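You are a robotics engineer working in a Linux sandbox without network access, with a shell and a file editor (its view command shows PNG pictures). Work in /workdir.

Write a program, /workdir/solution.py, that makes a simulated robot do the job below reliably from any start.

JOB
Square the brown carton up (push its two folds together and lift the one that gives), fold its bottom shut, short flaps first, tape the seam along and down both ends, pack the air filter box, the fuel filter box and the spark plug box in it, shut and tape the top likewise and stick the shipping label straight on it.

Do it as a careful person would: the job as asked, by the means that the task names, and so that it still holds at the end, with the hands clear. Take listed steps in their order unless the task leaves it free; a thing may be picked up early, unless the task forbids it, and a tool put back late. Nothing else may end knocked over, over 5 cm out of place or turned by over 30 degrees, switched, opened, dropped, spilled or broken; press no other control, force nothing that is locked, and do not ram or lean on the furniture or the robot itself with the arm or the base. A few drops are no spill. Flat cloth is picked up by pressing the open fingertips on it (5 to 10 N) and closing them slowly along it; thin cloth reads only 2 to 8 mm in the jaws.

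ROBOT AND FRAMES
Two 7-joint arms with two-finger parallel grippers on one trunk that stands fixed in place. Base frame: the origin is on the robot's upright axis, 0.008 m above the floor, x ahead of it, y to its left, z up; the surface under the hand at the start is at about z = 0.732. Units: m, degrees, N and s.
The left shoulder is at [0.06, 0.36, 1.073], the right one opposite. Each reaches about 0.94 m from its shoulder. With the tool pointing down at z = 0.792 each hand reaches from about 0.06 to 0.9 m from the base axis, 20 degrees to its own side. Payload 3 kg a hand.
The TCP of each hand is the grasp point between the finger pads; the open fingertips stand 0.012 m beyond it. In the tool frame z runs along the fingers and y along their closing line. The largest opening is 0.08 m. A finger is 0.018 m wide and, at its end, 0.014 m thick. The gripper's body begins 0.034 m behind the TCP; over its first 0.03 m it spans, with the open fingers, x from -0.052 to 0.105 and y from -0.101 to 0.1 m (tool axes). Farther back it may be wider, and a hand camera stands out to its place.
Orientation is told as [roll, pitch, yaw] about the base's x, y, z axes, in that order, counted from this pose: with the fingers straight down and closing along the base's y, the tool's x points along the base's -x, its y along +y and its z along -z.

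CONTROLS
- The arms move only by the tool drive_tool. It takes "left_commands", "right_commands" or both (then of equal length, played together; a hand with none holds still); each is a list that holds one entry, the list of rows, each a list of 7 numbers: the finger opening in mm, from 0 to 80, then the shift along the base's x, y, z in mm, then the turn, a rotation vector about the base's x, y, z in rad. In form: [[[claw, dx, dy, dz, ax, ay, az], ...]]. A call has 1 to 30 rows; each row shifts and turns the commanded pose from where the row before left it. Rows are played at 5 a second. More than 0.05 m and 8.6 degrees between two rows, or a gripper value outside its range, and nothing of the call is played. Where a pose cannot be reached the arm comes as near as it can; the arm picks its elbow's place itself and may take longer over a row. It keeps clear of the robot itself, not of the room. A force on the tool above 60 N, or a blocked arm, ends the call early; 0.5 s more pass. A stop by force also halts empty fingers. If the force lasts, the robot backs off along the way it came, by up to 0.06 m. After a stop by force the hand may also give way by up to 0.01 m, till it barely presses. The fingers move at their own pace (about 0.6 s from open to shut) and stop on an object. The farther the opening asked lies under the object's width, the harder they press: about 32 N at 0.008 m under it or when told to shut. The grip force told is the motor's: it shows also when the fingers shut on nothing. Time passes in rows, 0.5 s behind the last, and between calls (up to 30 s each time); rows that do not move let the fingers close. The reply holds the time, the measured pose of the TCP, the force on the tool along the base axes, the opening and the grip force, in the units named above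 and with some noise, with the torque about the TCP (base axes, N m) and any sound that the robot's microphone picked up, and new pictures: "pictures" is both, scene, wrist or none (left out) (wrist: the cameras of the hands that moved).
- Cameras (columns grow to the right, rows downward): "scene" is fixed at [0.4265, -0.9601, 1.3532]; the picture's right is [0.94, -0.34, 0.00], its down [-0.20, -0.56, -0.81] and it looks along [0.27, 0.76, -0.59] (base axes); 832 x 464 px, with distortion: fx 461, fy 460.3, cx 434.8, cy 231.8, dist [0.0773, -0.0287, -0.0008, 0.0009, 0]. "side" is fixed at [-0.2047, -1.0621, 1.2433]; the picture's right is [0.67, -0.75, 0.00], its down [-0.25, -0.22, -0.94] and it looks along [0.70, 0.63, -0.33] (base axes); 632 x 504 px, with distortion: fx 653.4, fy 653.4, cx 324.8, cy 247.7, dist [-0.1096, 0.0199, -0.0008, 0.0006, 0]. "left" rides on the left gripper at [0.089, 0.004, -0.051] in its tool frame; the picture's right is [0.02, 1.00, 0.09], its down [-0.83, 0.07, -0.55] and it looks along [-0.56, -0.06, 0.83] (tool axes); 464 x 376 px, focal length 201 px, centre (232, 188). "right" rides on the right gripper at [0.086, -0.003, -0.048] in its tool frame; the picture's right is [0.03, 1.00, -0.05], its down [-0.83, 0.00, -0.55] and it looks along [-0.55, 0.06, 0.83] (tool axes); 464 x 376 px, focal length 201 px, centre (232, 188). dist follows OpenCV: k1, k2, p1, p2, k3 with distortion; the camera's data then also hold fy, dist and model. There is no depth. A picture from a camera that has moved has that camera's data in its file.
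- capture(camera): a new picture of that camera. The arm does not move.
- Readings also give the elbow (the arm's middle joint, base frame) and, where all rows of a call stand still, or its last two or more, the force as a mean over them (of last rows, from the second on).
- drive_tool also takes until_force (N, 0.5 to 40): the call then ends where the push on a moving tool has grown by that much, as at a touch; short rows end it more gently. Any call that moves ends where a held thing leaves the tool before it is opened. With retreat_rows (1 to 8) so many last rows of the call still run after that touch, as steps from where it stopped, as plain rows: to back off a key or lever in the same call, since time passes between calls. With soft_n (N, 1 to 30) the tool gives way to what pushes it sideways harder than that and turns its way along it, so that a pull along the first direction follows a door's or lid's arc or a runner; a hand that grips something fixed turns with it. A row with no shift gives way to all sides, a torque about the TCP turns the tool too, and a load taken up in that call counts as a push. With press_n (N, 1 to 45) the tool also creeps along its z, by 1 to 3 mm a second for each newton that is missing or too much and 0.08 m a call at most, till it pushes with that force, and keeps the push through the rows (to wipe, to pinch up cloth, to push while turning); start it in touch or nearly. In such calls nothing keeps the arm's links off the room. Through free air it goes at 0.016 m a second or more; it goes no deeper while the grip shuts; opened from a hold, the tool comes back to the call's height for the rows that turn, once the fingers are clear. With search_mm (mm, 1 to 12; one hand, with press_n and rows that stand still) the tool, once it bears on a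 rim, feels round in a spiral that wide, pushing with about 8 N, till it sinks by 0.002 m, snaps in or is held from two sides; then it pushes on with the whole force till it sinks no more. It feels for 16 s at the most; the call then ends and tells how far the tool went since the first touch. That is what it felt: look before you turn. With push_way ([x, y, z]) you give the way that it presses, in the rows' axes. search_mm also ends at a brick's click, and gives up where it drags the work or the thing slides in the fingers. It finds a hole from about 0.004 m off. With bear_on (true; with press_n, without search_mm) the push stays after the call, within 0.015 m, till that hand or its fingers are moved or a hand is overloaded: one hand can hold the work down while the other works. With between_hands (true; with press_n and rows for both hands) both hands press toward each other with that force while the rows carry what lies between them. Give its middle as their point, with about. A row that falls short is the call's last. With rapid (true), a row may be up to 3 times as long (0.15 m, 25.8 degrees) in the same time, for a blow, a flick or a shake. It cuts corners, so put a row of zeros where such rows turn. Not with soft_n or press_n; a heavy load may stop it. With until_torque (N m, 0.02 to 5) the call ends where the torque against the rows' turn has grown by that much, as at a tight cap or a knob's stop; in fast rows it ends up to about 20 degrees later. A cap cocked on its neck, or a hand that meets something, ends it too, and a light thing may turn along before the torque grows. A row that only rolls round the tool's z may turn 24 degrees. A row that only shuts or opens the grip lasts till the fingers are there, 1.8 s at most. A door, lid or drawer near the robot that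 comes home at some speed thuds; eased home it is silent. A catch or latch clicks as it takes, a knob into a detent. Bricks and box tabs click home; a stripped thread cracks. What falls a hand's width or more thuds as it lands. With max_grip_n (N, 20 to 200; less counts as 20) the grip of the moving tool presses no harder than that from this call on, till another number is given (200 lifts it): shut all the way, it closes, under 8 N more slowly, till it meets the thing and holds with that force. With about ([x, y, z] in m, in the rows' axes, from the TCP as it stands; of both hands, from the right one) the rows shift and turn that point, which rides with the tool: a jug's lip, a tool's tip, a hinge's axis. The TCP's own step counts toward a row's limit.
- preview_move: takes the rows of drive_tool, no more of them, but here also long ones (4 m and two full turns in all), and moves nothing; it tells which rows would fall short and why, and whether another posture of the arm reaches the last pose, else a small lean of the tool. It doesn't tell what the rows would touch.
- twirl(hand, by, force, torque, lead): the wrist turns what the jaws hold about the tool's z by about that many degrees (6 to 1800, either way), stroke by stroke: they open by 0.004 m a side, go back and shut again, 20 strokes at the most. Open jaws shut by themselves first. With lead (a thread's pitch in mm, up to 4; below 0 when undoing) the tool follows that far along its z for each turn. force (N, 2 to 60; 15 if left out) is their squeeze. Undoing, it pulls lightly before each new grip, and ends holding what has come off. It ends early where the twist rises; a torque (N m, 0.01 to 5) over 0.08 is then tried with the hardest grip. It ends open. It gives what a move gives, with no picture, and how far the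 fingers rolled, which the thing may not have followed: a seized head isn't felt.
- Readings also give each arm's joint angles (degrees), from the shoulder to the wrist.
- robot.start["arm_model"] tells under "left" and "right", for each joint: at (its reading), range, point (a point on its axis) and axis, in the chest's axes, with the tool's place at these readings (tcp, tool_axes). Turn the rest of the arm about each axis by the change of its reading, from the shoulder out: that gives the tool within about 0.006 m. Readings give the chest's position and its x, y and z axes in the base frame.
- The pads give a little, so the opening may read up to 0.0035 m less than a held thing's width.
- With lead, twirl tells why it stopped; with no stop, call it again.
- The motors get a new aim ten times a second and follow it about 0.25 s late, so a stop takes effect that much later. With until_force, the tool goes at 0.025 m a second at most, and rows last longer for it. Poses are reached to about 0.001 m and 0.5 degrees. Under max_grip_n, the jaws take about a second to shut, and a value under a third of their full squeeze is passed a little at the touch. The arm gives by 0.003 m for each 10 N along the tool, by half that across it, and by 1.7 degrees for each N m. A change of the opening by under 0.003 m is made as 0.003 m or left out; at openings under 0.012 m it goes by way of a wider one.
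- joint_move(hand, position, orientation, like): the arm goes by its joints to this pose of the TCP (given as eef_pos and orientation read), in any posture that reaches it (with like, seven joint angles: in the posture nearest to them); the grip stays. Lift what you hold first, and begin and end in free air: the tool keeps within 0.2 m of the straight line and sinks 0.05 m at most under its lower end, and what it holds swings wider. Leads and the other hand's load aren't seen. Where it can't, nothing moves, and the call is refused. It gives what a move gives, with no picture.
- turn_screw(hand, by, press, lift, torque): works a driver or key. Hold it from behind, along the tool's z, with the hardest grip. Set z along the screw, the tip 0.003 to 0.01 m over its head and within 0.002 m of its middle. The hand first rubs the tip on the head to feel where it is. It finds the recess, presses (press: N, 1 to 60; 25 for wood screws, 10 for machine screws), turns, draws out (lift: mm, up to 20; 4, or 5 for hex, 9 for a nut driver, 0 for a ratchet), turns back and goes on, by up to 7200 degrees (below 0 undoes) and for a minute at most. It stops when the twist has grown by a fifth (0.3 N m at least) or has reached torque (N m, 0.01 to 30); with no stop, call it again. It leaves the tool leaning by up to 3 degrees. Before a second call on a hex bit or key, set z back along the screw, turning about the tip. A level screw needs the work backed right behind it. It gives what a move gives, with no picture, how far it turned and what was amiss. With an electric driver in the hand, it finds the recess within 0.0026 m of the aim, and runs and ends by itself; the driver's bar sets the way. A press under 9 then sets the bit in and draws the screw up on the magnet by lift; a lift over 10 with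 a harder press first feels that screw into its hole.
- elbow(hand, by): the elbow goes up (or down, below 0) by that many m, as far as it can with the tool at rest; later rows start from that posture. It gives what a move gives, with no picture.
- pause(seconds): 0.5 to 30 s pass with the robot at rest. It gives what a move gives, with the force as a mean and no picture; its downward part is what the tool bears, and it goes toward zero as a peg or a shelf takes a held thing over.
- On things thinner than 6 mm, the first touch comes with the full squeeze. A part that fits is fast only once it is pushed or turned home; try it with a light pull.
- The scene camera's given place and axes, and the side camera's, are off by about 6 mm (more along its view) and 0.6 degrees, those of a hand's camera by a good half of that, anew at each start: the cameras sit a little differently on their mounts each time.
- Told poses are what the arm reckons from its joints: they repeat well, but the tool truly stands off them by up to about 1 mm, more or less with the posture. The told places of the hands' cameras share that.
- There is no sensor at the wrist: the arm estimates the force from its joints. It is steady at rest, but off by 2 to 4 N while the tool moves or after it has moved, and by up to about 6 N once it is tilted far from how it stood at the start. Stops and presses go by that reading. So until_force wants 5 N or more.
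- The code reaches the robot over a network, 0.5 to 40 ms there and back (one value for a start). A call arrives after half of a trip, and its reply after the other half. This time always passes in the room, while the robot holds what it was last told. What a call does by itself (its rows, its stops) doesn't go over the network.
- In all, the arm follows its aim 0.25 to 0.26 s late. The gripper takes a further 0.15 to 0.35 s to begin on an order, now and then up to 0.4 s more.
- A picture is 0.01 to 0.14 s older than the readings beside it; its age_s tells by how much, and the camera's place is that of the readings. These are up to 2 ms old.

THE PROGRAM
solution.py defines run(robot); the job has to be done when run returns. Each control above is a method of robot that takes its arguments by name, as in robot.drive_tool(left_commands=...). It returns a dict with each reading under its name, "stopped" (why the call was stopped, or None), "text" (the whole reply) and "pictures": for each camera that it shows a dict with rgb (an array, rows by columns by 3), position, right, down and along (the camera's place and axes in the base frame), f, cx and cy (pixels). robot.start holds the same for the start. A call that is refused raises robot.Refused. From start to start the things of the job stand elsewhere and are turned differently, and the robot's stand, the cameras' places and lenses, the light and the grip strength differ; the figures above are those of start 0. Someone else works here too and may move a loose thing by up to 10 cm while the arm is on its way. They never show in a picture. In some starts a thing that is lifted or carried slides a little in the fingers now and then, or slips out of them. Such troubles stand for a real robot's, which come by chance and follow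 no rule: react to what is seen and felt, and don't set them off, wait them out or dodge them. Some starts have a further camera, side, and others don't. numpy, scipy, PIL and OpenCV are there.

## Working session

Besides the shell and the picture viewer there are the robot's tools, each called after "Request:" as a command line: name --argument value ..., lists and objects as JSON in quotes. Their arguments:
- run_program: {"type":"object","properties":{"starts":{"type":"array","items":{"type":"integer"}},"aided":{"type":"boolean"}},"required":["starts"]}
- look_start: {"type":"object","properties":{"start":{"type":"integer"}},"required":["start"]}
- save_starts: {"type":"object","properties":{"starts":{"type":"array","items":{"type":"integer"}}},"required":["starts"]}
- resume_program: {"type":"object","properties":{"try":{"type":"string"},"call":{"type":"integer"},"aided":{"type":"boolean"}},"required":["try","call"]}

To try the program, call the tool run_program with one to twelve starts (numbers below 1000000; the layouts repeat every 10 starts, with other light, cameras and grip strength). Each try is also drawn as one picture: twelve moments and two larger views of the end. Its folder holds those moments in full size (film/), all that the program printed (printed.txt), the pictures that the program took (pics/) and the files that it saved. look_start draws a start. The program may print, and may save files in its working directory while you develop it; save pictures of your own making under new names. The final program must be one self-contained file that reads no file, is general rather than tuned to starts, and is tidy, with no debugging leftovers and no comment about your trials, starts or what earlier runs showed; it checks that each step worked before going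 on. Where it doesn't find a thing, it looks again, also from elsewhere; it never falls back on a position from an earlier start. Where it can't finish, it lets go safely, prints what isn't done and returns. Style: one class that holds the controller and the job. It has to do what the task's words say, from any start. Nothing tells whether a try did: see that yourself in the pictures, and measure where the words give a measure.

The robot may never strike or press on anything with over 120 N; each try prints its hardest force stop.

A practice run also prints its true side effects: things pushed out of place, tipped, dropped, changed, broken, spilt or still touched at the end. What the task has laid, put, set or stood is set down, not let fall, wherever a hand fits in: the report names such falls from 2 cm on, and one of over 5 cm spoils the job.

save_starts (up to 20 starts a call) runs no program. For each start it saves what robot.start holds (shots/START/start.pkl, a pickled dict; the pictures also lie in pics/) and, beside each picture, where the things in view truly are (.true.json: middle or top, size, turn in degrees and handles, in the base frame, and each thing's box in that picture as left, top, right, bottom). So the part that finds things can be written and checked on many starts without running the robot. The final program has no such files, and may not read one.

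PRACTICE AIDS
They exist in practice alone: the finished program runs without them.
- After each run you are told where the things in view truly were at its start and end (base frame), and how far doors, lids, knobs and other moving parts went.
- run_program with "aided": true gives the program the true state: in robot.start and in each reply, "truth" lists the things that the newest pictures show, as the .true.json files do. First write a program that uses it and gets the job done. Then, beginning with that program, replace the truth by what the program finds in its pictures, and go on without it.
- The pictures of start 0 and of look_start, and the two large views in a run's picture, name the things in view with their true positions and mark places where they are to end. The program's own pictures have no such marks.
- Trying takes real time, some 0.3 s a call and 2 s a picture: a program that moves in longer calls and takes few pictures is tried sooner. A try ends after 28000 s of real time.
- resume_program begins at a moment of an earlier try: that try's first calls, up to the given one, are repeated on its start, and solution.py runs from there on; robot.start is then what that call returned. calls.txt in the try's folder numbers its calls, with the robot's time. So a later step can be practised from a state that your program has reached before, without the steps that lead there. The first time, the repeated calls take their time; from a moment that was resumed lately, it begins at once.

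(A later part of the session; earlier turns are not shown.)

```bash
cd /workdir && cat src/c_vision.py
```

```text
# ---------------------------------------------------------------- shapes, as lists of boxes

def level_frame(x, y, yaw, z):
    return np.array([x, y, z]), joint_turn(np.radians(yaw), 2)


def place_of(frame):
    return [frame[0][0], frame[0][1], heading(frame[1][:, 0])]


def carton_tube(angle, upper, lower):
    """Walls and flaps round the z axis. The flaps' angles go: long at -y, short at +x, long at +y, short at -x."""
    ahead = np.array([cos(angle), sin(angle), 0])
    corner, panels = -LENGTH / 2 * X - WIDTH / 2 * ahead, []
    for i, (along, size) in enumerate(((X, LENGTH), (ahead, WIDTH), (-X, LENGTH), (-ahead, WIDTH))):
        out, crease = np.array([along[1], -along[0], 0]), SHORT_CREASE if i % 2 else LONG_CREASE
        middle = corner + size / 2 * along + CARD / 2 * out
        panels.append((middle, np.array([along, out, Z]).T, np.array([size / 2, CARD / 2, crease])))
        for up, folded in ((Z, upper[i]), (-Z, lower[i])):
            span, face = cos(folded) * up - sin(folded) * out, cos(folded) * out + sin(folded) * up
            panels.append((middle + crease * up + FLAP / 2 * span, np.array([along, face, span]).T,
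                           np.array([size / 2 - 0.003 * (i % 2), CARD / 2, FLAP / 2])))
        corner = corner + size * along
    return panels


def lying_carton(angle):
    frame = WIDTH / 2 * (cos(angle) * X + sin(angle) * Z) + CARD * Z, turn(X, 90)
    return [within(frame, panel) for panel in carton_tube(angle, [0] * 4, [0] * 4)]


def standing_carton(middle, angle, flaps):
    return [shifted(panel, middle * Z) for panel in carton_tube(angle, flaps, [90 * (middle < ON_FLAPS)] * 4)]


def block(size, x=0.0, y=0.0, base=0.0):
    return np.array([x, y, base + size[2] / 2]), np.eye(3), np.array(size) / 2


def disc(middle, radius):
    return [(middle, turn(Z, a), np.array([radius, radius * 0.199, 0.0002])) for a in np.arange(0, 180, 22.5)]


GUN_HANDLE = block((0.12, 0.022, 0.03), base=GUN_HEIGHT - 0.015)
GUN_RED_PARTS = [GUN_HANDLE, *disc(GUN_ROLL + 0.026 * Z, 0.036)]
GUN_BODY = [GUN_HANDLE, block((0.09, 0.05, 0.058), 0.205, -0.02),
            *[(GUN_ROLL, turn(Z, a), np.array([0.056, 0.023, GUN_HEIGHT])) for a in range(0, 180, 45)]]
LABEL_SHEET = block(LABEL + 0.0002 * Z, base=FEEDER[2] - 0.0005)
FEEDER_BODY = block(FEEDER, LABEL_OVERHANG)
BOARD_FACE = within((0 * X, turn(Y, 30)), block((0.004, 0.42, 0.32)))
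FLAT_CARTON = block((LENGTH + WIDTH, 2 * ON_FLAPS, 0.012), WIDTH / 2)


# ---------------------------------------------------------------- the room that work takes
# Each is told by its outermost poses, the spheres round what is moved, and the box that the table has to bear.

def squaring_work():
    folds = {'left': [at_fold(-1, 15, x, 0.0035) for x in (-0.145, -0.1)],
             'right': [at_fold(1, 15, 0.28, 0.007)] + [at_lifted_fold(angle, 0, 0) for angle in (50, 90, 135)]}
    clamp = clamping_paths(X, ON_END, [(ON_SIDE * Z, 20, 0.03), (ON_SIDE * Z, 20, -0.01), (0.17 * Z, 0, 0)])
    return joined(folds, clamp), filled(block((0.49, 2 * ON_FLAPS, 0.03), 0.02)), block((LENGTH + WIDTH, 0.17, 0), WIDTH / 2)


def closing_work():
    paths = [clamping_paths(-Y, ON_SIDE, [(ON_FLAPS * Z, 45, 0.03), (0.185 * Z, 0, 0), (ON_END * Z, -45, 0.03),
                                          (ON_END * Z - 0.035 * X, 60, 0.03), (0.087 * Z, -30, 0.03)])]
    crosswise = 0 * X, turn(Z, -QUARTER_TURN)
    paths.append(placed(crosswise, clamping_paths(X, ON_END, [(0.17 * Z, -50, 0), (ON_FLAPS * Z, -70, 0.03)])))
    paths += [pinching_paths(0, 0), placed(crosswise, pinching_paths(0, 0))]
    room = [within((0 * X, turn(Z, -yaw)), block((2 * ON_END, 2 * ON_SIDE, 0.02), base=0.03)) for yaw in np.linspace(0, QUARTER_TURN, 4)]
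    for middle in (ON_FLAPS, LID):
        guns = [gun_at(middle, *stage) for stage in ((0.15, 0.03, 96), (0.145, -0.05, 96), (0.02, 0.009, 96), (-0.05, 0.006, 42),
                                                     (-0.131, 0, 42), (-0.122, -0.045, 42), (-0.15, -0.045, 58))]
        room += [within(guns[1], box) for box in GUN_BODY[1:3]]
        paths += [long_flap_paths(middle, [(-0.012, 0.09, 20), pulling_out(85), (0.09, 0.015, 35), pushing_in(100)]),
                  short_flap_paths(middle, [(0, 0.085, 0.008), (0, 0.05, 0.008), (90, 0.03, 0), (160, 0.03, 0)]),
                  {'right': [within(gun, gun_grip()) for gun in guns], 'left': [on_lid(middle, -0.08, 0, 0), on_lid(middle, 0.04, 0.05, 0, 26)]}]
    return joined(*paths), np.vstack([filled(box) for box in room]), block((LENGTH, WIDTH, 0))


# ---------------------------------------------------------------- pictures
# A view is a picture with its camera's pose, its tones (warmth, greenness, lightness) and the mask of
# what the robot doesn't hide. Maps lie on the table's plane.

CELL = 0.004
GRID = np.stack(np.meshgrid(np.arange(0.3, 1.3, CELL), np.arange(-1.2, 0.7, CELL), [0.0], indexing='ij'), -1)[:, :, 0]
CORNERS = np.array(list(itertools.product((-1.0, 1.0), repeat=3)))
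EDGES = [(a, b) for a, b in itertools.combinations(CORNERS, 2) if (a != b).sum() == 1]


def camera_pose(picture):
    return np.array(picture['position']), aim(picture['along'], np.array(picture['right']))


def project(view, points):
    local = (points - view['camera'][0]) @ view['camera'][1]
    pixels = local[..., :2] / np.maximum(local[..., 2:], 0.005) * view['f'] + [view['cx'] - 0.5, view['cy'] - 0.5]
    return np.clip(pixels, -9000, 9000)


def sample(image, pixels, outside=0):
    flat = pixels.astype(np.float32).reshape(len(pixels), -1, 2)
    values = cv2.remap(image, flat, None, cv2.INTER_LINEAR, borderValue=outside)
    return values.reshape(pixels.shape[:-1] + image.shape[2:])


def corners(box):
    return box[0] + CORNERS * box[2] @ box[1].T


def rays_meet(view, pixels, boxes):
    eye, axes = view['camera']
    rays = np.column_stack([(pixels - [view['cx'] - 0.5, view['cy'] - 0.5]) / view['f'], np.ones(len(pixels))]) @ axes.T
    met = np.zeros(len(pixels), bool)
    for middle, box_axes, half in boxes:
        origin, way = (eye - middle) @ box_axes, rays @ box_axes + 1e-12
        a, b = (-half - origin) / way, (half - origin) / way
        met |= np.maximum(np.minimum(a, b).max(1), 0) < np.maximum(a, b).min(1)
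    return met


def tones(rgb):
    red, green, blue = np.log(cv2.GaussianBlur(rgb.astype(np.float32), (0, 0), 0.8) + 6).transpose(2, 0, 1)
    return np.dstack([red - blue, green - (red + blue) / 2, (red + green + blue) / 3])


def above(value, limit, width):
    return np.clip(0.5 + (value - limit) / width, 0, 1)


def likeness(view, colour):
    """How much each pixel looks like a colour, from 0 to 1."""
    warm, green, light = view['tones'].transpose(2, 0, 1)
    tests = {
        'table': lambda: above(-0.1, warm, 0.14) * above(light, -0.6, 0.2),
        'card': lambda: above(warm, 0.38, 0.2) * above(green, -0.22, 0.1),
        'tape': lambda: above(warm, 0.95, 0.25),
        'red': lambda: above(warm, 0.45, 0.3) * above(-0.22, green, 0.15),
        'white': lambda: above(light, 0.1, 0.3) * above(0.4, np.abs(warm - 0.1), 0.15),
        'pale': lambda: above(warm, -0.08, 0.14) * above(0.45, warm, 0.15) * above(light, -0.4, 0.3),
        'dark': lambda: above(-0.3, light, 0.3) * above(0.45, np.abs(warm + 0.1), 0.15),
        'spark plug box': lambda: above(warm, 0.5, 0.3) * above(green - 0.12 * warm, 0.14, 0.12),
        'air filter box': lambda: above(0.3, warm, 0.2) * above(green, 0.26, 0.15),
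        'fuel filter box': lambda: above(-0.6, warm + 0.7 * green, 0.25),
    }
    return tests[colour]().astype(np.float32)


def unhidden(view, other_arm):
    """The mask of the pixels that neither the camera's own hand nor the other arm hides."""
    mask = np.ones(view['rgb'].shape[:2], np.uint8)
    half = view['gap'] / 2
    parts = [corners(block((0.056, 0.21, 0.02), base=-0.055))]
    for side in (-1, 1):
        tip = corners(block((0.019, 0.015, 0.022), y=side * (half + 0.007), base=-0.01))
        parts.append(np.vstack([tip, corners(block((0.024, 0.022, 0.016), y=side * (half + 0.017), base=-0.04))]))
    for part in parts:
        pixels = project(view, view['tool'][0] + part @ view['tool'][1].T)
        cv2.fillConvexPoly(mask, cv2.convexHull(pixels.astype(np.int32)), 0)
    for sphere in other_arm:
        offset = sphere[:3] - view['camera'][0]
        depth = offset @ view['camera'][1][:, 2]
        if depth > 0.45 * np.linalg.norm(offset):
            radius = 1.15 * view['f'] * sphere[3] * np.linalg.norm(offset) / depth ** 2
            cv2.circle(mask, project(view, sphere[:3]).astype(int).tolist(), int(radius), 0, -1)
    return cv2.erode(mask, np.ones((15, 15), np.uint8)).astype(np.float32)


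def footprints(views, colour, levels):
    """A map from -1 to 1 of where the colour shows at all the given levels; 0 where nothing is seen."""
    total, count = 0, 0
    for view in views:
        like = cv2.morphologyEx(likeness(view, colour), cv2.MORPH_CLOSE, np.ones((5, 5), np.uint8))
        pixels = [project(view, GRID + level * Z) for level in levels]
        seen = np.min([sample(view['free'], p) for p in pixels], axis=0)
        total = total + seen * (2 * np.min([sample(like, p) for p in pixels], axis=0) - 1)
        count = count + seen
    return (total / np.maximum(count, 1)).astype(np.float32)


def stencil(boxes, yaw, grow=0.0):
    """The boxes' footprint, turned and grown, as a map round their frame's origin."""
    reach = int(max(np.linalg.norm(corners(box)[:, :2], axis=1).max() for box in boxes) / CELL) + 9
    cells = np.stack(np.meshgrid(*[np.arange(-reach, reach + 1) * CELL] * 2, [0], indexing='ij'), -1)[:, :, 0]
    cells = cells @ turn(Z, yaw)
    inside = [(np.abs((cells - middle * LEVEL) @ axes) <= half + grow)[..., :2].all(-1) for middle, axes, half in boxes]
    return np.any(inside, axis=0).astype(np.float32)


def mean_under(chart, weights):
    return cv2.filter2D(chart, -1, weights / weights.sum(), borderType=cv2.BORDER_CONSTANT)


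def stands_out(chart, boxes, yaw):
    """For each place on a map, how well the boxes' footprint fits there, up to 1."""
    inside = stencil(boxes, yaw)
    return (mean_under(chart, inside) - mean_under(chart, stencil(boxes, yaw, 0.016) - inside)) / 2


def best_place(score, yaws):
    """The x, y and yaw where a map that depends on the yaw is highest, and its value there."""
    charts = np.array([score(yaw) for yaw in yaws])
    k, i, j = np.unravel_index(charts.argmax(), charts.shape)
    return [*GRID[i, j, :2], yaws[k]], charts[k, i, j]


def outline_points(boxes, owner, local):
    middles, axes, halves = (np.array(part)[owner] for part in zip(*boxes))
    return middles + np.einsum('nij,nj->ni', axes, local * halves)


def outline_matches(view, boxes, colour, reach):
    """Points on the boxes' outline with the picture's nearest fitting edge, and how many points are in view."""
    owner, local, ahead = [], [], []
    for (i, box), (a, b) in itertools.product(enumerate(boxes), EDGES):
        count = int(np.linalg.norm((b - a) * box[2]) / 0.006)
        for share in (np.arange(count) + 0.5) / max(count, 1):
            owner.append(i)
            local.append(a + (b - a) * share)
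            ahead.append(a + (b - a) * (share + 0.001))
    owner, local = np.array(owner * 2), np.array(local * 2)
    pixels = project(view, outline_points(boxes, owner, local))
    normal = unit(project(view, outline_points(boxes, owner, np.array(ahead * 2))) - pixels + 1e-9)[:, ::-1] * [1, -1]
    normal[len(normal) // 2:] *= -1
    keep = np.minimum(sample(view['free'], pixels - 3 * normal), sample(view['free'], pixels + 3 * normal)) > 0.99
    for offset, wanted in ((0.05, False), (3, False), (-2, True)):
        keep[keep] = rays_meet(view, (pixels + offset * normal)[keep], boxes) == wanted
    owner, local, pixels, normal = owner[keep], local[keep], pixels[keep], normal[keep]
    if not keep.any():
        return owner, local, pixels, normal, 0
    steps = np.arange(-reach - 3, reach + 3.1, 0.5)
    lines = pixels[:, None] + steps[:, None] * normal[:, None]
    aside = normal[:, None, ::-1] * [1, -1]
    profile = np.mean([sample(view['smooth'], lines + k * aside) for k in (-1, 0, 1)], axis=0)
    slope = np.linalg.norm(ndimage.gaussian_filter1d(profile, 1.2, axis=1, order=1), axis=-1)
    like = sample(likeness(view, colour), lines)
    drop = np.roll(like, 5, axis=1) - np.roll(like, -5, axis=1)
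    peak = (slope >= np.roll(slope, 1, axis=1)) & (slope > np.roll(slope, -1, axis=1)) & (np.abs(steps) <= reach)
    merit = peak * (drop > 0.3) * (sample(view['free'], lines) > 0.99) * drop * slope / (1 + (steps / reach) ** 2)
    rows = np.flatnonzero(merit.max(1) > 0)
    best = merit[rows].argmax(1)
    before, at, after = (slope[rows, best + k] for k in (-1, 0, 1))
    found = steps[best] + 0.25 * (before - after) / (before - 2 * at + after - 1e-9)
    return owner[rows], local[rows], pixels[rows] + found[:, None] * normal[rows], normal[rows], len(pixels)


def corrected(told, error):
    return within(told, (error[:3], Rotation.from_rotvec(error[3:]).as_matrix()))


def fit_outline(views, shape, colour, guess, spread, reaches=(12, 7, 4, 3), camera=None):
    """Fits shape(values), a list of boxes, to the views; camera(view, values) may move their cameras too.

    Returns the values, the share of the outline that was found, and how unsure each value remains.
    """
    guess, spread = np.array(guess, float), np.array(spread, float)

    def seen(scaled):
        values = guess + scaled * spread
        return shape(values), [dict(view, camera=camera(view, values)) if camera else view for view in views]

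    def misses(scaled):
        boxes, moved = seen(scaled)
        return np.concatenate([((project(view, outline_points(boxes, owner, local)) - pixels) * normal).sum(1)
                               for view, (owner, local, pixels, normal, _) in zip(moved, matches)])

    scaled, stiffness = np.zeros(len(guess)), np.eye(len(guess))
    for reach in reaches:
        boxes, moved = seen(scaled)
        matches = [outline_matches(view, boxes, colour, reach) for view in moved]
        miss = misses(scaled)
        slopes = np.array([(misses(scaled + 0.001 * e) - miss) / 0.001 for e in np.eye(len(guess))]).T
        change = 0 * scaled
        for softness in np.geomspace(reach, reach / 4, 6):
            weighted = slopes.T / (1 + ((miss + slopes @ change) / softness) ** 2) ** 2 / 4
            stiffness = weighted @ slopes + np.eye(len(guess))
            change = -np.linalg.solve(stiffness, weighted @ miss + scaled)
        scaled = scaled + change
    share = (np.abs(misses(scaled)) < 2).sum() / max(sum(match[-1] for match in matches), 15)
    return guess + scaled * spread, share, spread * np.sqrt(np.diag(np.linalg.inv(stiffness)))
```

```bash
cd /workdir && cat src/f_planning.py src/g_handling.py src/h_job.py
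```

```text
    # ------------------------------------------------------------ planning

    def burden(self, frame, paths, room, footing):
        """How hard some work is at a place, and the spheres that it sweeps there."""
        swept, strain = [placed_spheres(frame, room)], 0
        for hand, path in placed(frame, paths).items():
            joints, strains = easiest(hand, path, 40)
            strain = max(strain, min(strains.max(), 10 + np.isinf(strains).sum()))
            swept.append(arm_spheres(hand, joints[np.isfinite(strains)]).reshape(-1, 4))
        swept = np.vstack(swept)
        tight = max(0.03 - clearance(swept, self.obstacles('carton', *GOODS)), 0)
        overhang = max(0.005 - self.inset(corners(within(frame, footing))).min(), 0)
        return strain + (tight / 0.02) ** 2 + (overhang / 0.025) ** 2, swept

    def best_place_for(self, work, places, reluctance):
        """The place that suits some work best: the best of the given ones, and then of those next to it."""
        def cost(place):
            return self.burden(level_frame(*place, self.table), *work)[0] + reluctance(place)

        best = min(places, key=cost)
        for steps in ((0.015, 0.025, 5), (0.007, 0.012, 2.5)):
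            best = min((np.add(best, np.multiply(steps, way)) for way in itertools.product((0, -1, 1), repeat=3)), key=cost)
        return level_frame(*best, self.table)

    def choose_places(self):
        """Where the carton is squared up and where it is closed: within reach of both arms and clear of all that stays."""
        squaring, closing = squaring_work(), closing_work()
        now, flat = self.frames['carton'], filled(FLAT_CARTON, 0.006)
        fixed = self.obstacles('carton', *GOODS)
        room = min(clearance(placed_spheres(now, flat), fixed), 0.015)

        def slide(place):
            return np.vstack([placed_spheres(blend(now, level_frame(*place, self.table), share), flat) for share in (0.2, 0.5, 1)])

        def sliding(place):
            far = np.linalg.norm((np.array(place) - place_of(now)) / (0.5, 0.5, 60))
            return far + 0.3 * (far > 0.001) + (max(room - clearance(slide(place), fixed), 0) / 0.006) ** 2

        self.work_place = self.best_place_for(closing, itertools.product((0.62, 0.65, 0.68), np.arange(-0.25, 0.16, 0.05), (-20, -10)),
                                              lambda place: (place[1] + 0.08) ** 2 * 8 + ((place[2] + 14) / 25) ** 2)
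        places = itertools.product((0.64, 0.68, 0.72), np.arange(-0.2, 0.21, 0.05), (-105, -93, -81, -69))
        self.squaring_place = self.best_place_for(squaring, [place_of(now), *places], sliding)
        self.swept = np.vstack([self.burden(self.work_place, *closing)[1], self.burden(self.squaring_place, *squaring)[1],
                                slide(place_of(self.squaring_place))])
        self.swept = self.swept[self.swept[:, 2] - self.swept[:, 3] < self.table + 0.09]

    def grips(self, name):
        """The ways to take a thing, as (hand, waypoint in its frame, reluctance); those without reluctance suit its use."""
        tilts = (0, -15, 15, -24, 24, -32, 32)
        if name == 'gun':
            return [('right', gun_grip(lean, tilt), abs(lean - 8) / 100 + abs(tilt) / 40) for lean in (8, -15, 30) for tilt in tilts]
        size = self.sizes[name] * self.forms[name][0]
        variants = [(27, tilt, 0) for tilt in tilts] + [(lean, 0, 0) for lean in (0, 45)]
        variants += [(45, tilt, skew) for tilt in tilts[:5] for skew in (-25, 25)]
        return [(hand, box_grip(size, way, lean, tilt, skew), abs(lean - 27) / 200 + abs(tilt) / 40 + abs(skew) / 40)
                for hand in HANDS for way in (1, -1) for lean, tilt, skew in variants]

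    def grip_costs(self, grips, frame, obstacles):
        """How hard each grip is for a thing that lies at a place."""
        costs = []
        for hand, grip, reluctance in grips:
            point = within(frame, grip)
            joints, strain = easiest(hand, [point, shifted(point, 0.05 * Z)], 60)
            spheres = arm_spheres(hand, joints, grip[2])
            room = min(clearance(spheres, obstacles), (spheres[:, :-4, 2] - spheres[:, :-4, 3]).min() - self.table)
            costs.append(strain.max() + reluctance + (max(0.01 - room, 0) / 0.01) ** 2)
        return np.array(costs)

    def free_places(self, near, radius):
        """Places on the table that are free so far around, the nearest first."""
        places = GRID[::6, ::6].reshape(-1, 3) + self.table * Z
        places = places[(self.inset(places) > radius) & (places[:, 0] < 0.9)]
        return (place for place in places[np.argsort(np.linalg.norm(places - near, axis=1))]
                if clearance(np.r_[place, radius], self.obstacles()) > 0)

    def awkwardness(self, name, frame):
        """How badly a place suits a thing that has to stay out of the way and be taken later."""
        boxes = [within(frame, box) for box in self.model(name, self.forms[name])[2]]
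        inside = self.inset(np.vstack([corners(box) for box in boxes])).min()
        cost = (max(0.02 - min(clearance(self.swept, boxes), inside + 0.01), 0) / 0.012) ** 2
        if cost > 4:
            return cost
        later = [within(self.work_place, box) for box in standing_carton(LID, 90, (-55, 0, -55, 0))]
        proper = [grip for grip in self.grips(name) if not grip[2]]
        return cost + min(self.grip_costs(proper, frame, self.obstacles(name, 'carton') + later).min(), 4)

    def parking_place(self, name):
        """A good place for a thing that it can be carried to from where it lies."""
        grips, others, now = self.grips(name), self.obstacles(name), self.frames[name]
        here = self.grip_costs(grips, now, others)
        usable = np.argsort(here)[:8]
        own = np.vstack([filled(box) for box in self.model(name, self.forms[name])[2]])
        best = np.inf, now
        for place in self.free_places(now[0], 0.0 if name == 'gun' else 0.04):
            far = 2 * np.linalg.norm(place - now[0])
            if far + here.min() > best[0]:
                break
            for yaw in np.arange(-90, 91, 30):
                frame = place, turn(Z, yaw) @ now[1]
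                cost = far + abs(yaw) / 600 + (max(0.03 - clearance(placed_spheres(frame, own), others), 0) / 0.012) ** 2
                cost += self.awkwardness(name, frame) if cost < min(best[0], 4) else np.inf
                if cost + here.min() < min(best[0], 6):
                    there = self.grip_costs([grips[i] for i in usable], frame, others)
                    best = min(best, (cost + np.maximum(here[usable], there).min(), frame), key=lambda choice: choice[0])
        return best[1]

    # ------------------------------------------------------------ handling

    def touch(self, hand, way, force=6):
        """Moves on till the tool meets something, and returns where it stands then."""
        if not self.nudge(hand, way, step=0.003, until_force=force):
            raise RuntimeError(f'the {hand} hand felt nothing')
        self.nudge(hand, 0.001 * unit(way), hold=1)
        return self.pose(hand)[0]

    def take(self, name, bias):
        """Grips a thing and lifts it; bias(grips) adds to the cost of each grip. Returns the hand."""
        for _ in range(5):
            grips = self.grips(name)
            costs = self.grip_costs(grips, self.frames[name], self.obstacles(name)) + bias(grips)
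            if not np.isfinite(costs.min()):
                raise RuntimeError(f'the {name} is out of reach')
            hand, grip, _ = grips[costs.argmin()]
            planned = within(self.frames[name], grip)
            self.travel(hand, [opened(self.raised(hand, planned, planned[0][2] + 0.09), 80), planned])
            self.find(name, [self.picture(hand)])
            grip = self.grips(name)[costs.argmin()][1]
            goal = within(self.frames[name], grip)
            if apart(goal, planned) < 0.025 and apart(goal, self.aimed[hand]) < 0.16:
                break
        self.move({hand: [shifted(goal, 0.03 * Z)]})
        if self.move({hand: [goal]}, until_force=10):
            raise RuntimeError(f'the fingers met something over the {name}')
        width = 2 * self.model(name, self.forms[name])[1][0][2][1]
        self.grip(hand, 0, 200 if name == 'gun' else 20)
        if not width - 0.008 < self.gap(hand) < width + 0.022:
            raise RuntimeError(f'the fingers missed the {name}')
        self.held[hand] = name, grip
        self.nudge(hand, 0.025 * Z, step=0.01)
        return hand

    def put(self, hand, frame):
        """Sets what a hand holds down on the table, and looks where it has come to lie."""
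        name, grip = self.held[hand]
        goal = opened(within(frame, grip), 0)
        self.travel(hand, [shifted(goal, 0.02 * Z), goal])
        self.move({hand: [shifted(goal, -0.001 * Z)]}, step=0.004, until_force=8)
        self.let_go(hand, grip[2])
        self.note(name, frame)
        self.move({hand: [shifted(self.aimed[hand], 0.03 * Z), opened(self.raised(hand, goal, goal[0][2] + 0.09), 80)]}, hold=1)
        self.find(name, [self.picture(hand)])

    def let_go(self, hand, opening):
        self.grip(hand, opening)
        self.held.pop(hand, None)

    def relocate(self, name, frame):
        self.put(self.take(name, lambda grips: self.grip_costs(grips, frame, self.obstacles(name))), frame)

    def park(self, name):
        """Sees to it that a thing lies out of the way and handy."""
        for _ in range(3):
            awkward = self.awkwardness(name, self.frames[name])
            better = self.parking_place(name) if awkward > 0.8 else self.frames[name]
            if self.awkwardness(name, better) > awkward - 0.4:
                return
            self.relocate(name, better)

    def clear_hands(self):
        """Lowers what is held till it rests on something, and draws the open hands back and up."""
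        for hand in list(self.held):
            with contextlib.suppress(RuntimeError, InterruptedError):
                self.nudge(hand, (self.table - self.aimed[hand][0][2]) * Z, until_force=7)
            self.let_go(hand, 70)

    def back_off(self):
        self.clear_hands()
        for hand in HANDS:
            with contextlib.suppress(RuntimeError, InterruptedError):
                if self.aimed[hand][2] == 0:
                    self.grip(hand, min(1000 * self.gap(hand) + 20, 80))
                self.nudge(hand, 0.02 * Z - 0.04 * self.aimed[hand][1][:, 2], step=0.015)

    def attempt(self, step, *arguments, tries=4):
        """Each step begins by looking, so one that fails is begun again."""
        for left in reversed(range(tries)):
            try:
                return step(*arguments)
            except (RuntimeError, InterruptedError) as trouble:
                print(f'{step.__name__}: {trouble}')
                self.back_off()
                if not left:
                    raise RuntimeError(trouble) from None

    # ------------------------------------------------------------ the job

    def survey(self):
        views = self.balance_colours(self.overview())
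        self.find_table_edges(views)
        for name in self.forms:
            self.find(name, views)
        spot = next(self.free_places(np.array([0.6, -0.1, self.table]), 0.045))
        hand = 'left' if spot[1] > 0 else 'right'
        probes = [(hand, (TIP * Z, turn(Z, yaw) @ TOOL_DOWN, 15), 0) for yaw in range(-90, 90, 30)]
        probe = probes[self.grip_costs(probes, (spot, np.eye(3)), self.obstacles()).argmin()][1]
        self.travel(hand, [shifted(probe, spot + 0.03 * Z)])
        self.table = self.touch(hand, -0.06 * Z)[2] - TIP
        self.nudge(hand, 0.06 * Z)
        self.find_table_edges(views)
        for name in self.forms:
            self.find(name, views)
        self.gun_home = self.frames['gun']

    def make_room(self):
        self.choose_places()
        for name in sorted(GOODS, key=lambda name: self.grip_costs(self.grips(name), self.frames[name], self.obstacles(name)).min()):
            self.attempt(self.park, name)

    def slide_carton(self):
        """Draws the flat carton under a hand's fingertips to where both arms reach its folds."""
        work, goal = squaring_work(), self.squaring_place
        for _ in range(4):
            now = self.frames['carton']
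            if apart(now, goal) < 0.03 and self.burden(now, *work)[0] < self.burden(goal, *work)[0] + 0.4:
                return
            presses = [(hand, (x * X + (3 * CARD + TIP) * Z, aim(sin(lean) * Y - cos(lean) * Z, -Y), 80), abs(x - WIDTH / 2) * 5 + lean / 100)
                       for hand in HANDS for x in (0.035, WIDTH / 2, 0.115) for lean in (0, 20)]
            hand, press, _ = presses[sum(self.grip_costs(presses, frame, self.obstacles('carton')) for frame in (now, goal)).argmin()]
            self.retire(OTHER[hand])
            self.find('carton', [self.view_from(hand, within(now, press)[0] + 0.3 * Z, within(now, press)[0])])
            path = [within(blend(self.frames['carton'], goal, share), press) for share in np.linspace(0, 1, 6)]
            self.travel(hand, [shifted(path[0], 0.02 * Z)] + path)
            depth = self.touch(hand, -0.04 * Z, 8)[2] - path[0][0][2] - 0.002
            self.move({hand: [shifted(point, depth * Z) for point in path]}, step=0.01, swing=2)
            self.nudge(hand, 0.04 * Z, step=0.01)
            self.note('carton', goal)
            self.find('carton', [self.view_from(hand, path[-1][0] + 0.3 * Z, path[-1][0])])

    def square_up(self):
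        self.find('carton')
        angle = self.forms['carton'][0]
        paths = placed(self.frames['carton'], raising_paths(min(angle, 89)))
        outward = {hand: -SIDE[hand] * self.frames['carton'][1] @ X for hand in HANDS}
        for hand in HANDS:
            start = shifted(paths[hand][0], 0.008 * outward[hand])
            self.travel(hand, [shifted(start, 0.008 * Z)] + paths[hand], beside=hand == 'right')
            if hand == 'left' or angle < 6:
                lowest = min((start[1] @ [x, 0, TIP])[2] for x in (-TIP_HALF, TIP_HALF))
                error = self.touch(hand, -0.025 * Z)[2] + lowest - self.table
                paths[hand] = [shifted(point, error * Z) for point in paths[hand]]
                self.nudge(hand, 0.005 * Z)
        self.move({hand: path[:3] for hand, path in paths.items()}, step=0.003, hold=1)
        self.move({hand: path[2:] for hand, path in paths.items()}, step=0.014, hold=1)
        self.move({'left': [shifted(paths['left'][-1], out * outward['left'] + up * Z) for out, up in ((0.015, 0.015), (0.06, 0.16), (0.2, 0.24))]})
        beyond = [at_lifted_fold(a, 0, 0.006 * sin(a)) for a in (*range(95, 131, 5), 133)]
        self.move(placed(self.frames['carton'], {'right': beyond}), step=0.02)
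        self.call('pause', seconds=30)
        self.move(placed(self.frames['carton'], {'right': [at_lifted_fold(a, 0, 0.004) for a in (*range(130, 94, -5), 92)]}), step=0.02, hold=1)
        self.nudge('right', 0.06 * Z, step=0.01)
        self.note('carton', self.frames['carton'], [88])
        self.find('carton')
        if abs(self.forms['carton'][0] - 90) > 7:
            raise RuntimeError('the carton has not stayed square')

    def tip_over(self, axis, half, begin, first_roll, height, goal, end):
        """Clamps the carton between the hands at a point, gives it a quarter turn, and sets that point down in a goal frame."""
        frame = self.frames['carton']
        start = placed(frame, clamping_paths(axis, half, [(begin, first_roll, gap) for gap in (0.03, 0.012, -0.008)]))
        turning = joined(*[placed(blend(frame, goal, share), clamping_paths(axis, half, [
            ((begin + (end - begin) * share) * LEVEL + height * Z, first_roll - 90 * share, -0.008)])) for share in np.linspace(0, 1, 21)])
        finish = placed(goal, clamping_paths(axis, half, [(end + 0.0005 * Z, first_roll - 90, gap) for gap in (-0.008, 0.012, 0.03)]))
        self.travel_both(joined(start, turning, finish))
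        free = {hand: self.force(hand) for hand in HANDS}
        self.move(start, step=0.006, hold=2)
        if sum((free[hand] - self.force(hand)) @ frame[1] @ axis * SIDE[hand] for hand in HANDS) < 10:
            raise RuntimeError('the hands do not feel the carton between them')
        self.move(turning, step=0.014)
        self.move(finish, step=0.007)

    def stand_on_flaps(self):
        """Stands the tube up with its bottom flaps on top."""
        if not self.middle:
            angle = self.forms['carton'][0]
            goal = within(self.work_place, (0 * X, turn(Z, -QUARTER_TURN)))
            self.tip_over(X, ON_END, WIDTH / 2 * cos(angle) * X + ON_SIDE * Z, 20, 0.17, goal, ON_FLAPS * Z)
            self.middle = ON_FLAPS
            self.note('carton', goal, [angle, 0, 0, 0, 0])
        self.find('carton')

    def turn_lengthwise(self):
        """Takes the tube by its long flaps, turns it to its place and trues its corners."""
        for _ in range(4):
            frame, skew = self.frames['carton'], WIDTH / 2 * cos(self.forms['carton'][0])
            if apart(frame, self.work_place) < 0.012 and abs(skew) < 0.0016:
                return
            turning = joined(*[placed(blend(frame, self.work_place, share), {
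                hand: [shifted(path[0], -SIDE[hand] * skew * share * X)] for hand, path in pinching_paths(0.003, 0).items()})
                for share in np.linspace(0, 1, 20)])
            self.travel_both(joined(placed(frame, pinching_paths(0.04, 40)), turning))
            if self.move(placed(frame, pinching_paths(0, 40)), until_force=8):
                raise RuntimeError('a finger came down on a flap')
            self.move(placed(frame, pinching_paths(0, 0)), hold=2, max_grip_n=20)
            if min(map(self.gap, HANDS)) < 0.001:
                raise RuntimeError('the fingers missed a flap')
            self.move(turning, hold=2)
            for rise, opening in ((-0.003, 0), (-0.003, 40), (0.04, 40)):
                self.move({hand: [opened(shifted(path[-1], rise * Z), opening)] for hand, path in turning.items()}, hold=1)
            self.note('carton', self.work_place, [90, *self.forms['carton'][1:]])
            self.find('carton')

    def work_flaps(self, make_paths, *legs, dwell=0):
        """Takes both hands to the first stage of some work on two flaps and through its legs, resting before the last."""
        paths = [placed(self.frames['carton'], make_paths(self.middle, stages)) for stages in legs]
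        self.travel_both(joined(*paths))
        for leg in paths[:-1]:
            if self.move(leg, until_force=24):
                raise RuntimeError('a flap does not give')
        self.call('pause', seconds=dwell)
        self.move(paths[-1], step=0.012)

    def spread_long_flaps(self):
        """Bends the long flaps outward, so that the hands get in between them."""
        angle, *flaps = self.forms['carton']
        if max(flaps[::2]) > -35:
            inside = -0.014 - FLAP * sin(max(*flaps[::2], 0))
            self.work_flaps(long_flap_paths, [(inside, 0.095, 20), (inside, 0.05, 20)] + [pulling_out(a) for a in range(0, 91, 10)],
                            [pulling_out(a) for a in range(80, 29, -10)] + [(0.03, 0.13, 20)], dwell=20)
            self.note('carton', self.frames['carton'], [angle, -50, flaps[1], -50, flaps[3]])
            self.find('carton')
            if max(self.forms['carton'][1::2]) > -35:
                raise RuntimeError('a long flap has not stayed out')

    def fold_short_flaps(self):
        """Bends the short flaps far enough in for them to spring back to level."""
        self.spread_long_flaps()
        angle, *flaps = self.forms['carton']
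        first = min(*flaps[1::2], 60)
        fold = [(a, np.interp(a, (0, 90), (0.05, 0.03)), 0) for a in np.linspace(first, 160, 17)]
        self.work_flaps(short_flap_paths, [(first, 0.1, 0.01), (first, 0.05, 0.01)] + fold,
                        [(a, 0.03, 0) for a in range(150, 69, -10)] + [(20, 0.1, 0)], dwell=30)
        self.note('carton', self.frames['carton'], [angle, flaps[0], 90, flaps[2], 90])
        self.find('carton')

    def fold_long_flaps(self):
        angle, *flaps = self.forms['carton']
        under = [(0.1, 0.09, 35), (0.095, 0.018, 35), (0.06, 0.024, 35), (0.03, 0.036, 28)]
        self.work_flaps(long_flap_paths, under + [pushing_in(a) for a in range(0, 101, 10)],
                        [pushing_in(a) for a in range(90, 29, -10)] + [(0.06, 0.13, 20)], dwell=25)
        self.note('carton', self.frames['carton'], [angle, 50, 90, 50, 90])
        self.find('carton')
        if min(self.forms['carton'][1::2]) < 38:
            raise RuntimeError('a long flap has not stayed in')

    def steps(self):
        return [('finding the things', self.survey),
                ('making room', self.make_room),
                ('drawing the carton near', self.slide_carton),
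                ('checking the cameras', self.calibrate_cameras),
                ('squaring the carton up', self.square_up),
                ('standing it bottom up', self.stand_on_flaps),
                ('turning it lengthwise', self.turn_lengthwise),
                ('folding the short bottom flaps', self.fold_short_flaps),
                ('folding the long bottom flaps', self.fold_long_flaps),
                ]

    def run(self):
        steps = self.steps()
        for i, (_, *step) in enumerate(steps):
            try:
                self.attempt(*step)
            except RuntimeError:
                print('Not done:', ', '.join(name for name, *_ in steps[i:]))
                return
        print('The carton is packed, taped and labelled.')


def run(robot):
    CartonPacker(robot).run()
```

```bash
cd /workdir && cat build.sh lg.sh dev/harness.py dev/ed.py dev/x1.py dev/c1.py; ls dev runs | head -150
```

```text
#!/bin/sh
# build.sh            -> clean solution.py
# build.sh FIRST LAST [RUN|-] [TRIES] [extra.py] -> with the dev harness
cd /workdir; cat src/*.py > solution.py
if [ -n "$1" ]; then
  R=""; [ -n "$3" ] && [ "$3" != "-" ] && R=$(basename $(ls -d runs/$3* | head -1))
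  cat dev/harness.py $5 >> solution.py
  echo "FIRST, LAST, RESUME, TRIES = $1, $2, '$R', ${4:-0}" >> solution.py
  [ -n "$R" ] && python3 -c "import pickle;print('$R call',pickle.load(open('runs/$R/step$1.pkl','rb'))['n'])"
fi
python3 -m py_compile solution.py
#!/bin/sh
cd /workdir; N=${1:-$(ls runs | tail -1 | cut -c1-3)}
for R in runs/${N}*; do echo "== $R"; cut -c1-210 $R/log.txt; tail -n 6 $R/printed.txt; done


# ================= development harness
import pickle, os, time, builtins, traceback
np.set_printoptions(precision=4, suppress=True, linewidth=170)
_LOG = open('log.txt', 'w')
def print(*a): builtins.print(*a, file=_LOG, flush=True)
TRUE_NAMES = {'gun': 'red tape gun', 'label': 'shipping label', 'board': 'leaflet'}
def true_carton(T):
    t = {k[13:]: v for k, v in T.items() if k.startswith('brown')}
    th = [t[k]['now'] if k != 'back wall' else 180 - t[k]['now'] for k in ('left wall', 'right wall', 'back wall') if k in t]
    th = th[0] if th else 90.
    s, h, e = 0.075 * cos(th), 0.075 * sin(th), 0.0017
    mid = dict(front=np.array([-s, 0, -h - e]), back=np.array([s, 0, h + e]), right=np.array([0.11 + e, 0, 0]), left=np.array([-0.11 - e, 0, 0]))
    A, B = [], []
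    for k, v in t.items():
        w = k.split()
        if k == '': A.append(mid['front']); B.append(v['centre'])
        elif w[-1] == 'wall': A += [mid[w[0]], mid[w[0]] - 0.05 * Y]; B += [v['centre'], np.array(v['centre']) + 0.05 * np.array(v['axis'])]
        elif w[-1] == 'flap': A.append(mid[w[0]] + Y * (1 if w[1] == 'top' else -1) * (0.0505 if w[0] in ('front', 'back') else 0.047)); B.append(v['pivot'])
    if len(A) < 4: return None
    A, B = np.array(A), np.array(B)
    R = Rotation.align_vectors(B - B.mean(0), A - A.mean(0))[0].as_matrix(); C = B.mean(0) - R @ A.mean(0)
    return C, R, th, {k: v for k, v in t.items() if 'flap' in k}, C + R @ mid['front']
class Dev(CartonPacker):
    n = 0; truth = {}; verbose = False; stale = True
    def call(self, control, **a):
        self.n += 1
        try: r = super().call(control, **a)
        except RuntimeError as e: self.n -= 1; print(f'   [{self.n}] {str(e)[:170]}'); raise
        if control == 'capture':
            self.truth = {**({} if self.stale else self.truth), **{t['name']: t for t in r.get('truth') or ()}}; self.stale = False
            return r
        ex = [l[:150] for l in r['text'].split('\n') if not l.startswith(('t:', 'left_', 'right_', 'chest', 'stops so far', 'stopped', 'right joints allow', 'left joints allow'))]
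        f = max(np.linalg.norm(self.force(h)) for h in HANDS)
        if ex or f > 35 or r['stopped'] and 'until_force' not in a: print(f'   [{self.n}] {control} F{f:.0f}', (r['stopped'] or '')[:110], ex)
        if self.verbose: self.tell()
        return r
    def tell(self, tag=''):
        F = self.frames['carton']
        print(f'   [{self.n}]', tag, *[f"{h[0].upper()} {(within(inverse(F), self.pose(h))[0] * 1000).round(1)} F{(self.force(h) @ F[1]).round(1)} g{self.gap(h) * 1000:.0f}" for h in HANDS])
    def picture(self, hand):
        v = super().picture(hand); v['n'] = self.n
        pickle.dump({k: x for k, x in v.items() if k not in ('smooth', 'tones', 'free')}, open(f'v{self.n}.pkl', 'wb'))
        return v
    def peek(self, tag='', cam='scene'):
        self.stale = True; p = self.call('capture', camera=cam)['pictures'][cam]; pickle.dump(p, open(f'p{self.n}.pkl', 'wb'))
        print(f'   [{self.n}] peek', tag, self.versus('carton')); self.stale = True
    def versus(self, name):
        if name not in self.frames: return ''
        F = self.frames[name]
        if name == 'carton':
            t = true_carton(self.truth)
            if not t: return ''
            C, R, th, flaps, front = t; out = f'true th {th:.1f} at {((C if self.middle else front) - F[0]) @ F[1] * 1000 // 0.1 / 10} yaw {wrap(heading(R[:, 0]) - place_of(F)[2], 0, 180):.1f}'
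            if self.middle:
                up = [v for v in flaps.values() if v['pivot'][2] > C[2]]
                out += f' tilt {np.degrees(np.arccos(min(abs(R[2, 1]), 1))):.1f} flaps ' + str([next((round(v['now']) for v in up if (np.array(v['pivot']) - C) @ F[1] @ d > 0.05), None) for d in (-Y, X, Y, -X)])
            return out
        t = self.truth.get(TRUE_NAMES.get(name, name))
        if not t: return ''
        p = np.array(t['handles'][0] if name == 'gun' else t['centre'])
        return f"true at {(p - F[0]) @ F[1] * 1000 // 0.1 / 10} yaw {wrap(t['yaw'] + 90 * (name in ('label', 'board')) - place_of(F)[2], 0, 180):.1f}" + (f" scale {max(t['size']) / GOODS[name][0]:.3f} tilt {t.get('tilt')}" if name in GOODS else '')
    def locate(self, name, views, *a, **k):
        FITS.clear(); ok = super().locate(name, views, *a, **k); self.stale = True
        print(f"  [{self.n}] {name[:6]} v{[v['n'] for v in views]} {FITS}", *((np.round(place_of(self.frames[name]), 3), np.round(self.forms[name], 2 if name in GOODS else 1), self.versus(name)) if ok else ['NOT FOUND']))
        return ok
    def run(self, first=0, last=99):
        for i, (name, *step) in list(enumerate(self.steps()))[first:last + 1]:
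            pickle.dump({k: v for k, v in self.__dict__.items() if k != 'robot'}, open(f'step{i}.pkl', 'wb'))
            print(f"STEP {i} {name} (call {self.n}, t {self.reading['t']:.0f}, cpu {time.process_time():.0f})")
            try: self.attempt(*step, **({'tries': TRIES} if TRIES else {}))
            except Exception: print(traceback.format_exc()[-900:]); return
        pickle.dump({k: v for k, v in self.__dict__.items() if k != 'robot'}, open(f'step{i + 1}.pkl', 'wb'))
        print(f"END (call {self.n}, t {self.reading['t']:.0f}, cpu {time.process_time():.0f})")
FITS = []; _fit = fit_outline
def fit_outline(*a, **k):
    r = _fit(*a, **k); FITS.append(round(float(r[1]), 2)); return r
def run(robot):
    if RESUME:
        j = Dev.__new__(Dev); j.__dict__.update(pickle.load(open(f'/workdir/runs/{RESUME}/step{FIRST}.pkl', 'rb'))); j.robot = robot; j.verbose = False
    else: j = Dev(robot)
    j.run(FIRST, LAST)
import glob
def sub(a,b,n=1):
    fs=[f for f in sorted(glob.glob('/workdir/src/*.py')) if a in open(f).read()]
    assert len(fs)==1,(fs,a); s=open(fs[0]).read(); assert n==0 or s.count(a)==1,(s.count(a),a); open(fs[0],'w').write(s.replace(a,b))
def redef(name,text):
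    """replace a function or method by new text ('' deletes it)"""
    import re
    for f in sorted(glob.glob('/workdir/src/*.py')):
        L=open(f).read().split('\n')
        for i,l in enumerate(L):
            m=re.match(r'( *)def '+name+r'\(',l)
            if m and len(m[1])<=4:
                k=i+1
                while k<len(L) and (not L[k].strip() or len(L[k])-len(L[k].lstrip())>len(m[1])): k+=1
                if text:
                    while not L[k-1].strip(): k-=1
                open(f,'w').write('\n'.join(L[:i]+(text.strip('\n').split('\n') if text else [])+L[k:])); return
    raise KeyError(name)
_move = Dev.move
clamping_paths.__defaults__ = (10,)
def move(self, paths, **k):
    if len(paths) == 2 and len(paths['left']) > 15:
        for i in (0, 0, 2, 5, 10, 15, 20):
            _move(self, {h: p[i:i + 1] for h, p in paths.items()}, **k); self.tell(); self.peek()
        raise KeyError
    return _move(self, paths, **k)
Dev.move = move
exec(open('/workdir/dev/off.py').read())
def sf(middle,hand,lean,angle,radius,y=0):
    out=-SIDE[hand]*X; axes=aim(-cos(lean)*Z-sin(lean)*out,out)
    along,off=cos(angle)*Z-sin(angle)*out,cos(angle)*out+sin(angle)*Z
    touch=END_WALL*out+(middle+SHORT_CREASE)*Z+radius*along+CARD/2*off+y*Y
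    return touch-axes@[TIP_HALF*np.clip((angle+lean-90)/15,-1,1),0,TIP],axes,30
def dist(a,b): return (np.linalg.norm(a[:,None,:3]-b[:,:3],axis=-1)-a[:,None,3]-b[:,3]).min()
for P in ((0.635,-0.135,-10),(0.687,-0.037,-17.5),(0.665,0.037,-15),(0.62,-0.162,-2.5),(0.665,-0.175,-15)):
  F=level_frame(*P,0.74); print(P)
  for m in (ON_FLAPS,LID):
    for ll,lr in ((15,-8),(35,-8),(35,0),(20,0),(20,10)):
        row=[]
        for ang in (75,160):
            l=min(ll,20) if ang>100 else ll
            qL,sL=easiest('left',[within(F,sf(m,'left',l,ang,0.032))]); A=arm_spheres('left',qL)[0]
            Q,S=postures('right',[within(F,sf(m,'right',lr,ang,0.032))]); ok=np.isfinite(S[0]); Q,S=Q[0][ok],S[0][ok]
            if not len(S): row.append('---'); continue
            D=np.array([dist(A,b) for b in arm_spheres('right',Q)])
            row.append(f'a{ang}: s{S.min():.2f} '+' '.join('%4d'%(1000*D[S<=S.min()+e].max()) for e in (0,0.03,0.08,0.15)))
        if m==LID: print('  ',ll,lr,' | '.join(row))
dev:
c1.py
col.py
e1.py
e10.py
e11.py
e12.py
e13.py
e14.py
e15.py
e16.py
e17.py
e18.py
e19.py
e2.py
e20.py
e21.py
e22.py
e23.py
e24.py
e25.py
e26.py
e27.py
e28.py
e3.py
e4.py
e5.py
e6.py
e7.py
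e8.py
e9.py
ed.py
feas.py
flap.py
gun.py
harness.py
kin.py
lib.py
map.py
off.py
p1.py
reach.py
s1.py
t1.py
truth.pkl
turn.py
v1.py
v2.py
vis.py
worlds.pkl
x1.py

runs:
002_start4
003_start0
003_start1
003_start2
003_start3
003_start4
003_start5
003_start6
003_start7
003_start8
003_start9
004_start1
005_start1
006_start4
007_start16
008_start16
009_start16
010_start7
011_start16
012_start16
013_start16
014_start16
015_start16
016_start16
017_start16
018_start16
019_start16
020_start16
021_start16
022_start16
023_start16
024_start16
025_start16
026_start16
027_start16
028_start16
029_start16
030_start16
031_start16
032_start16
033_start16
034_start16
035_start16
036_start16
037_start16
038_start16
039_start16
040_start16
041_start16
042_start16
043_start16
044_start16
046_start10
047_start16
048_start16
049_start16
050_start16
051_start16
```

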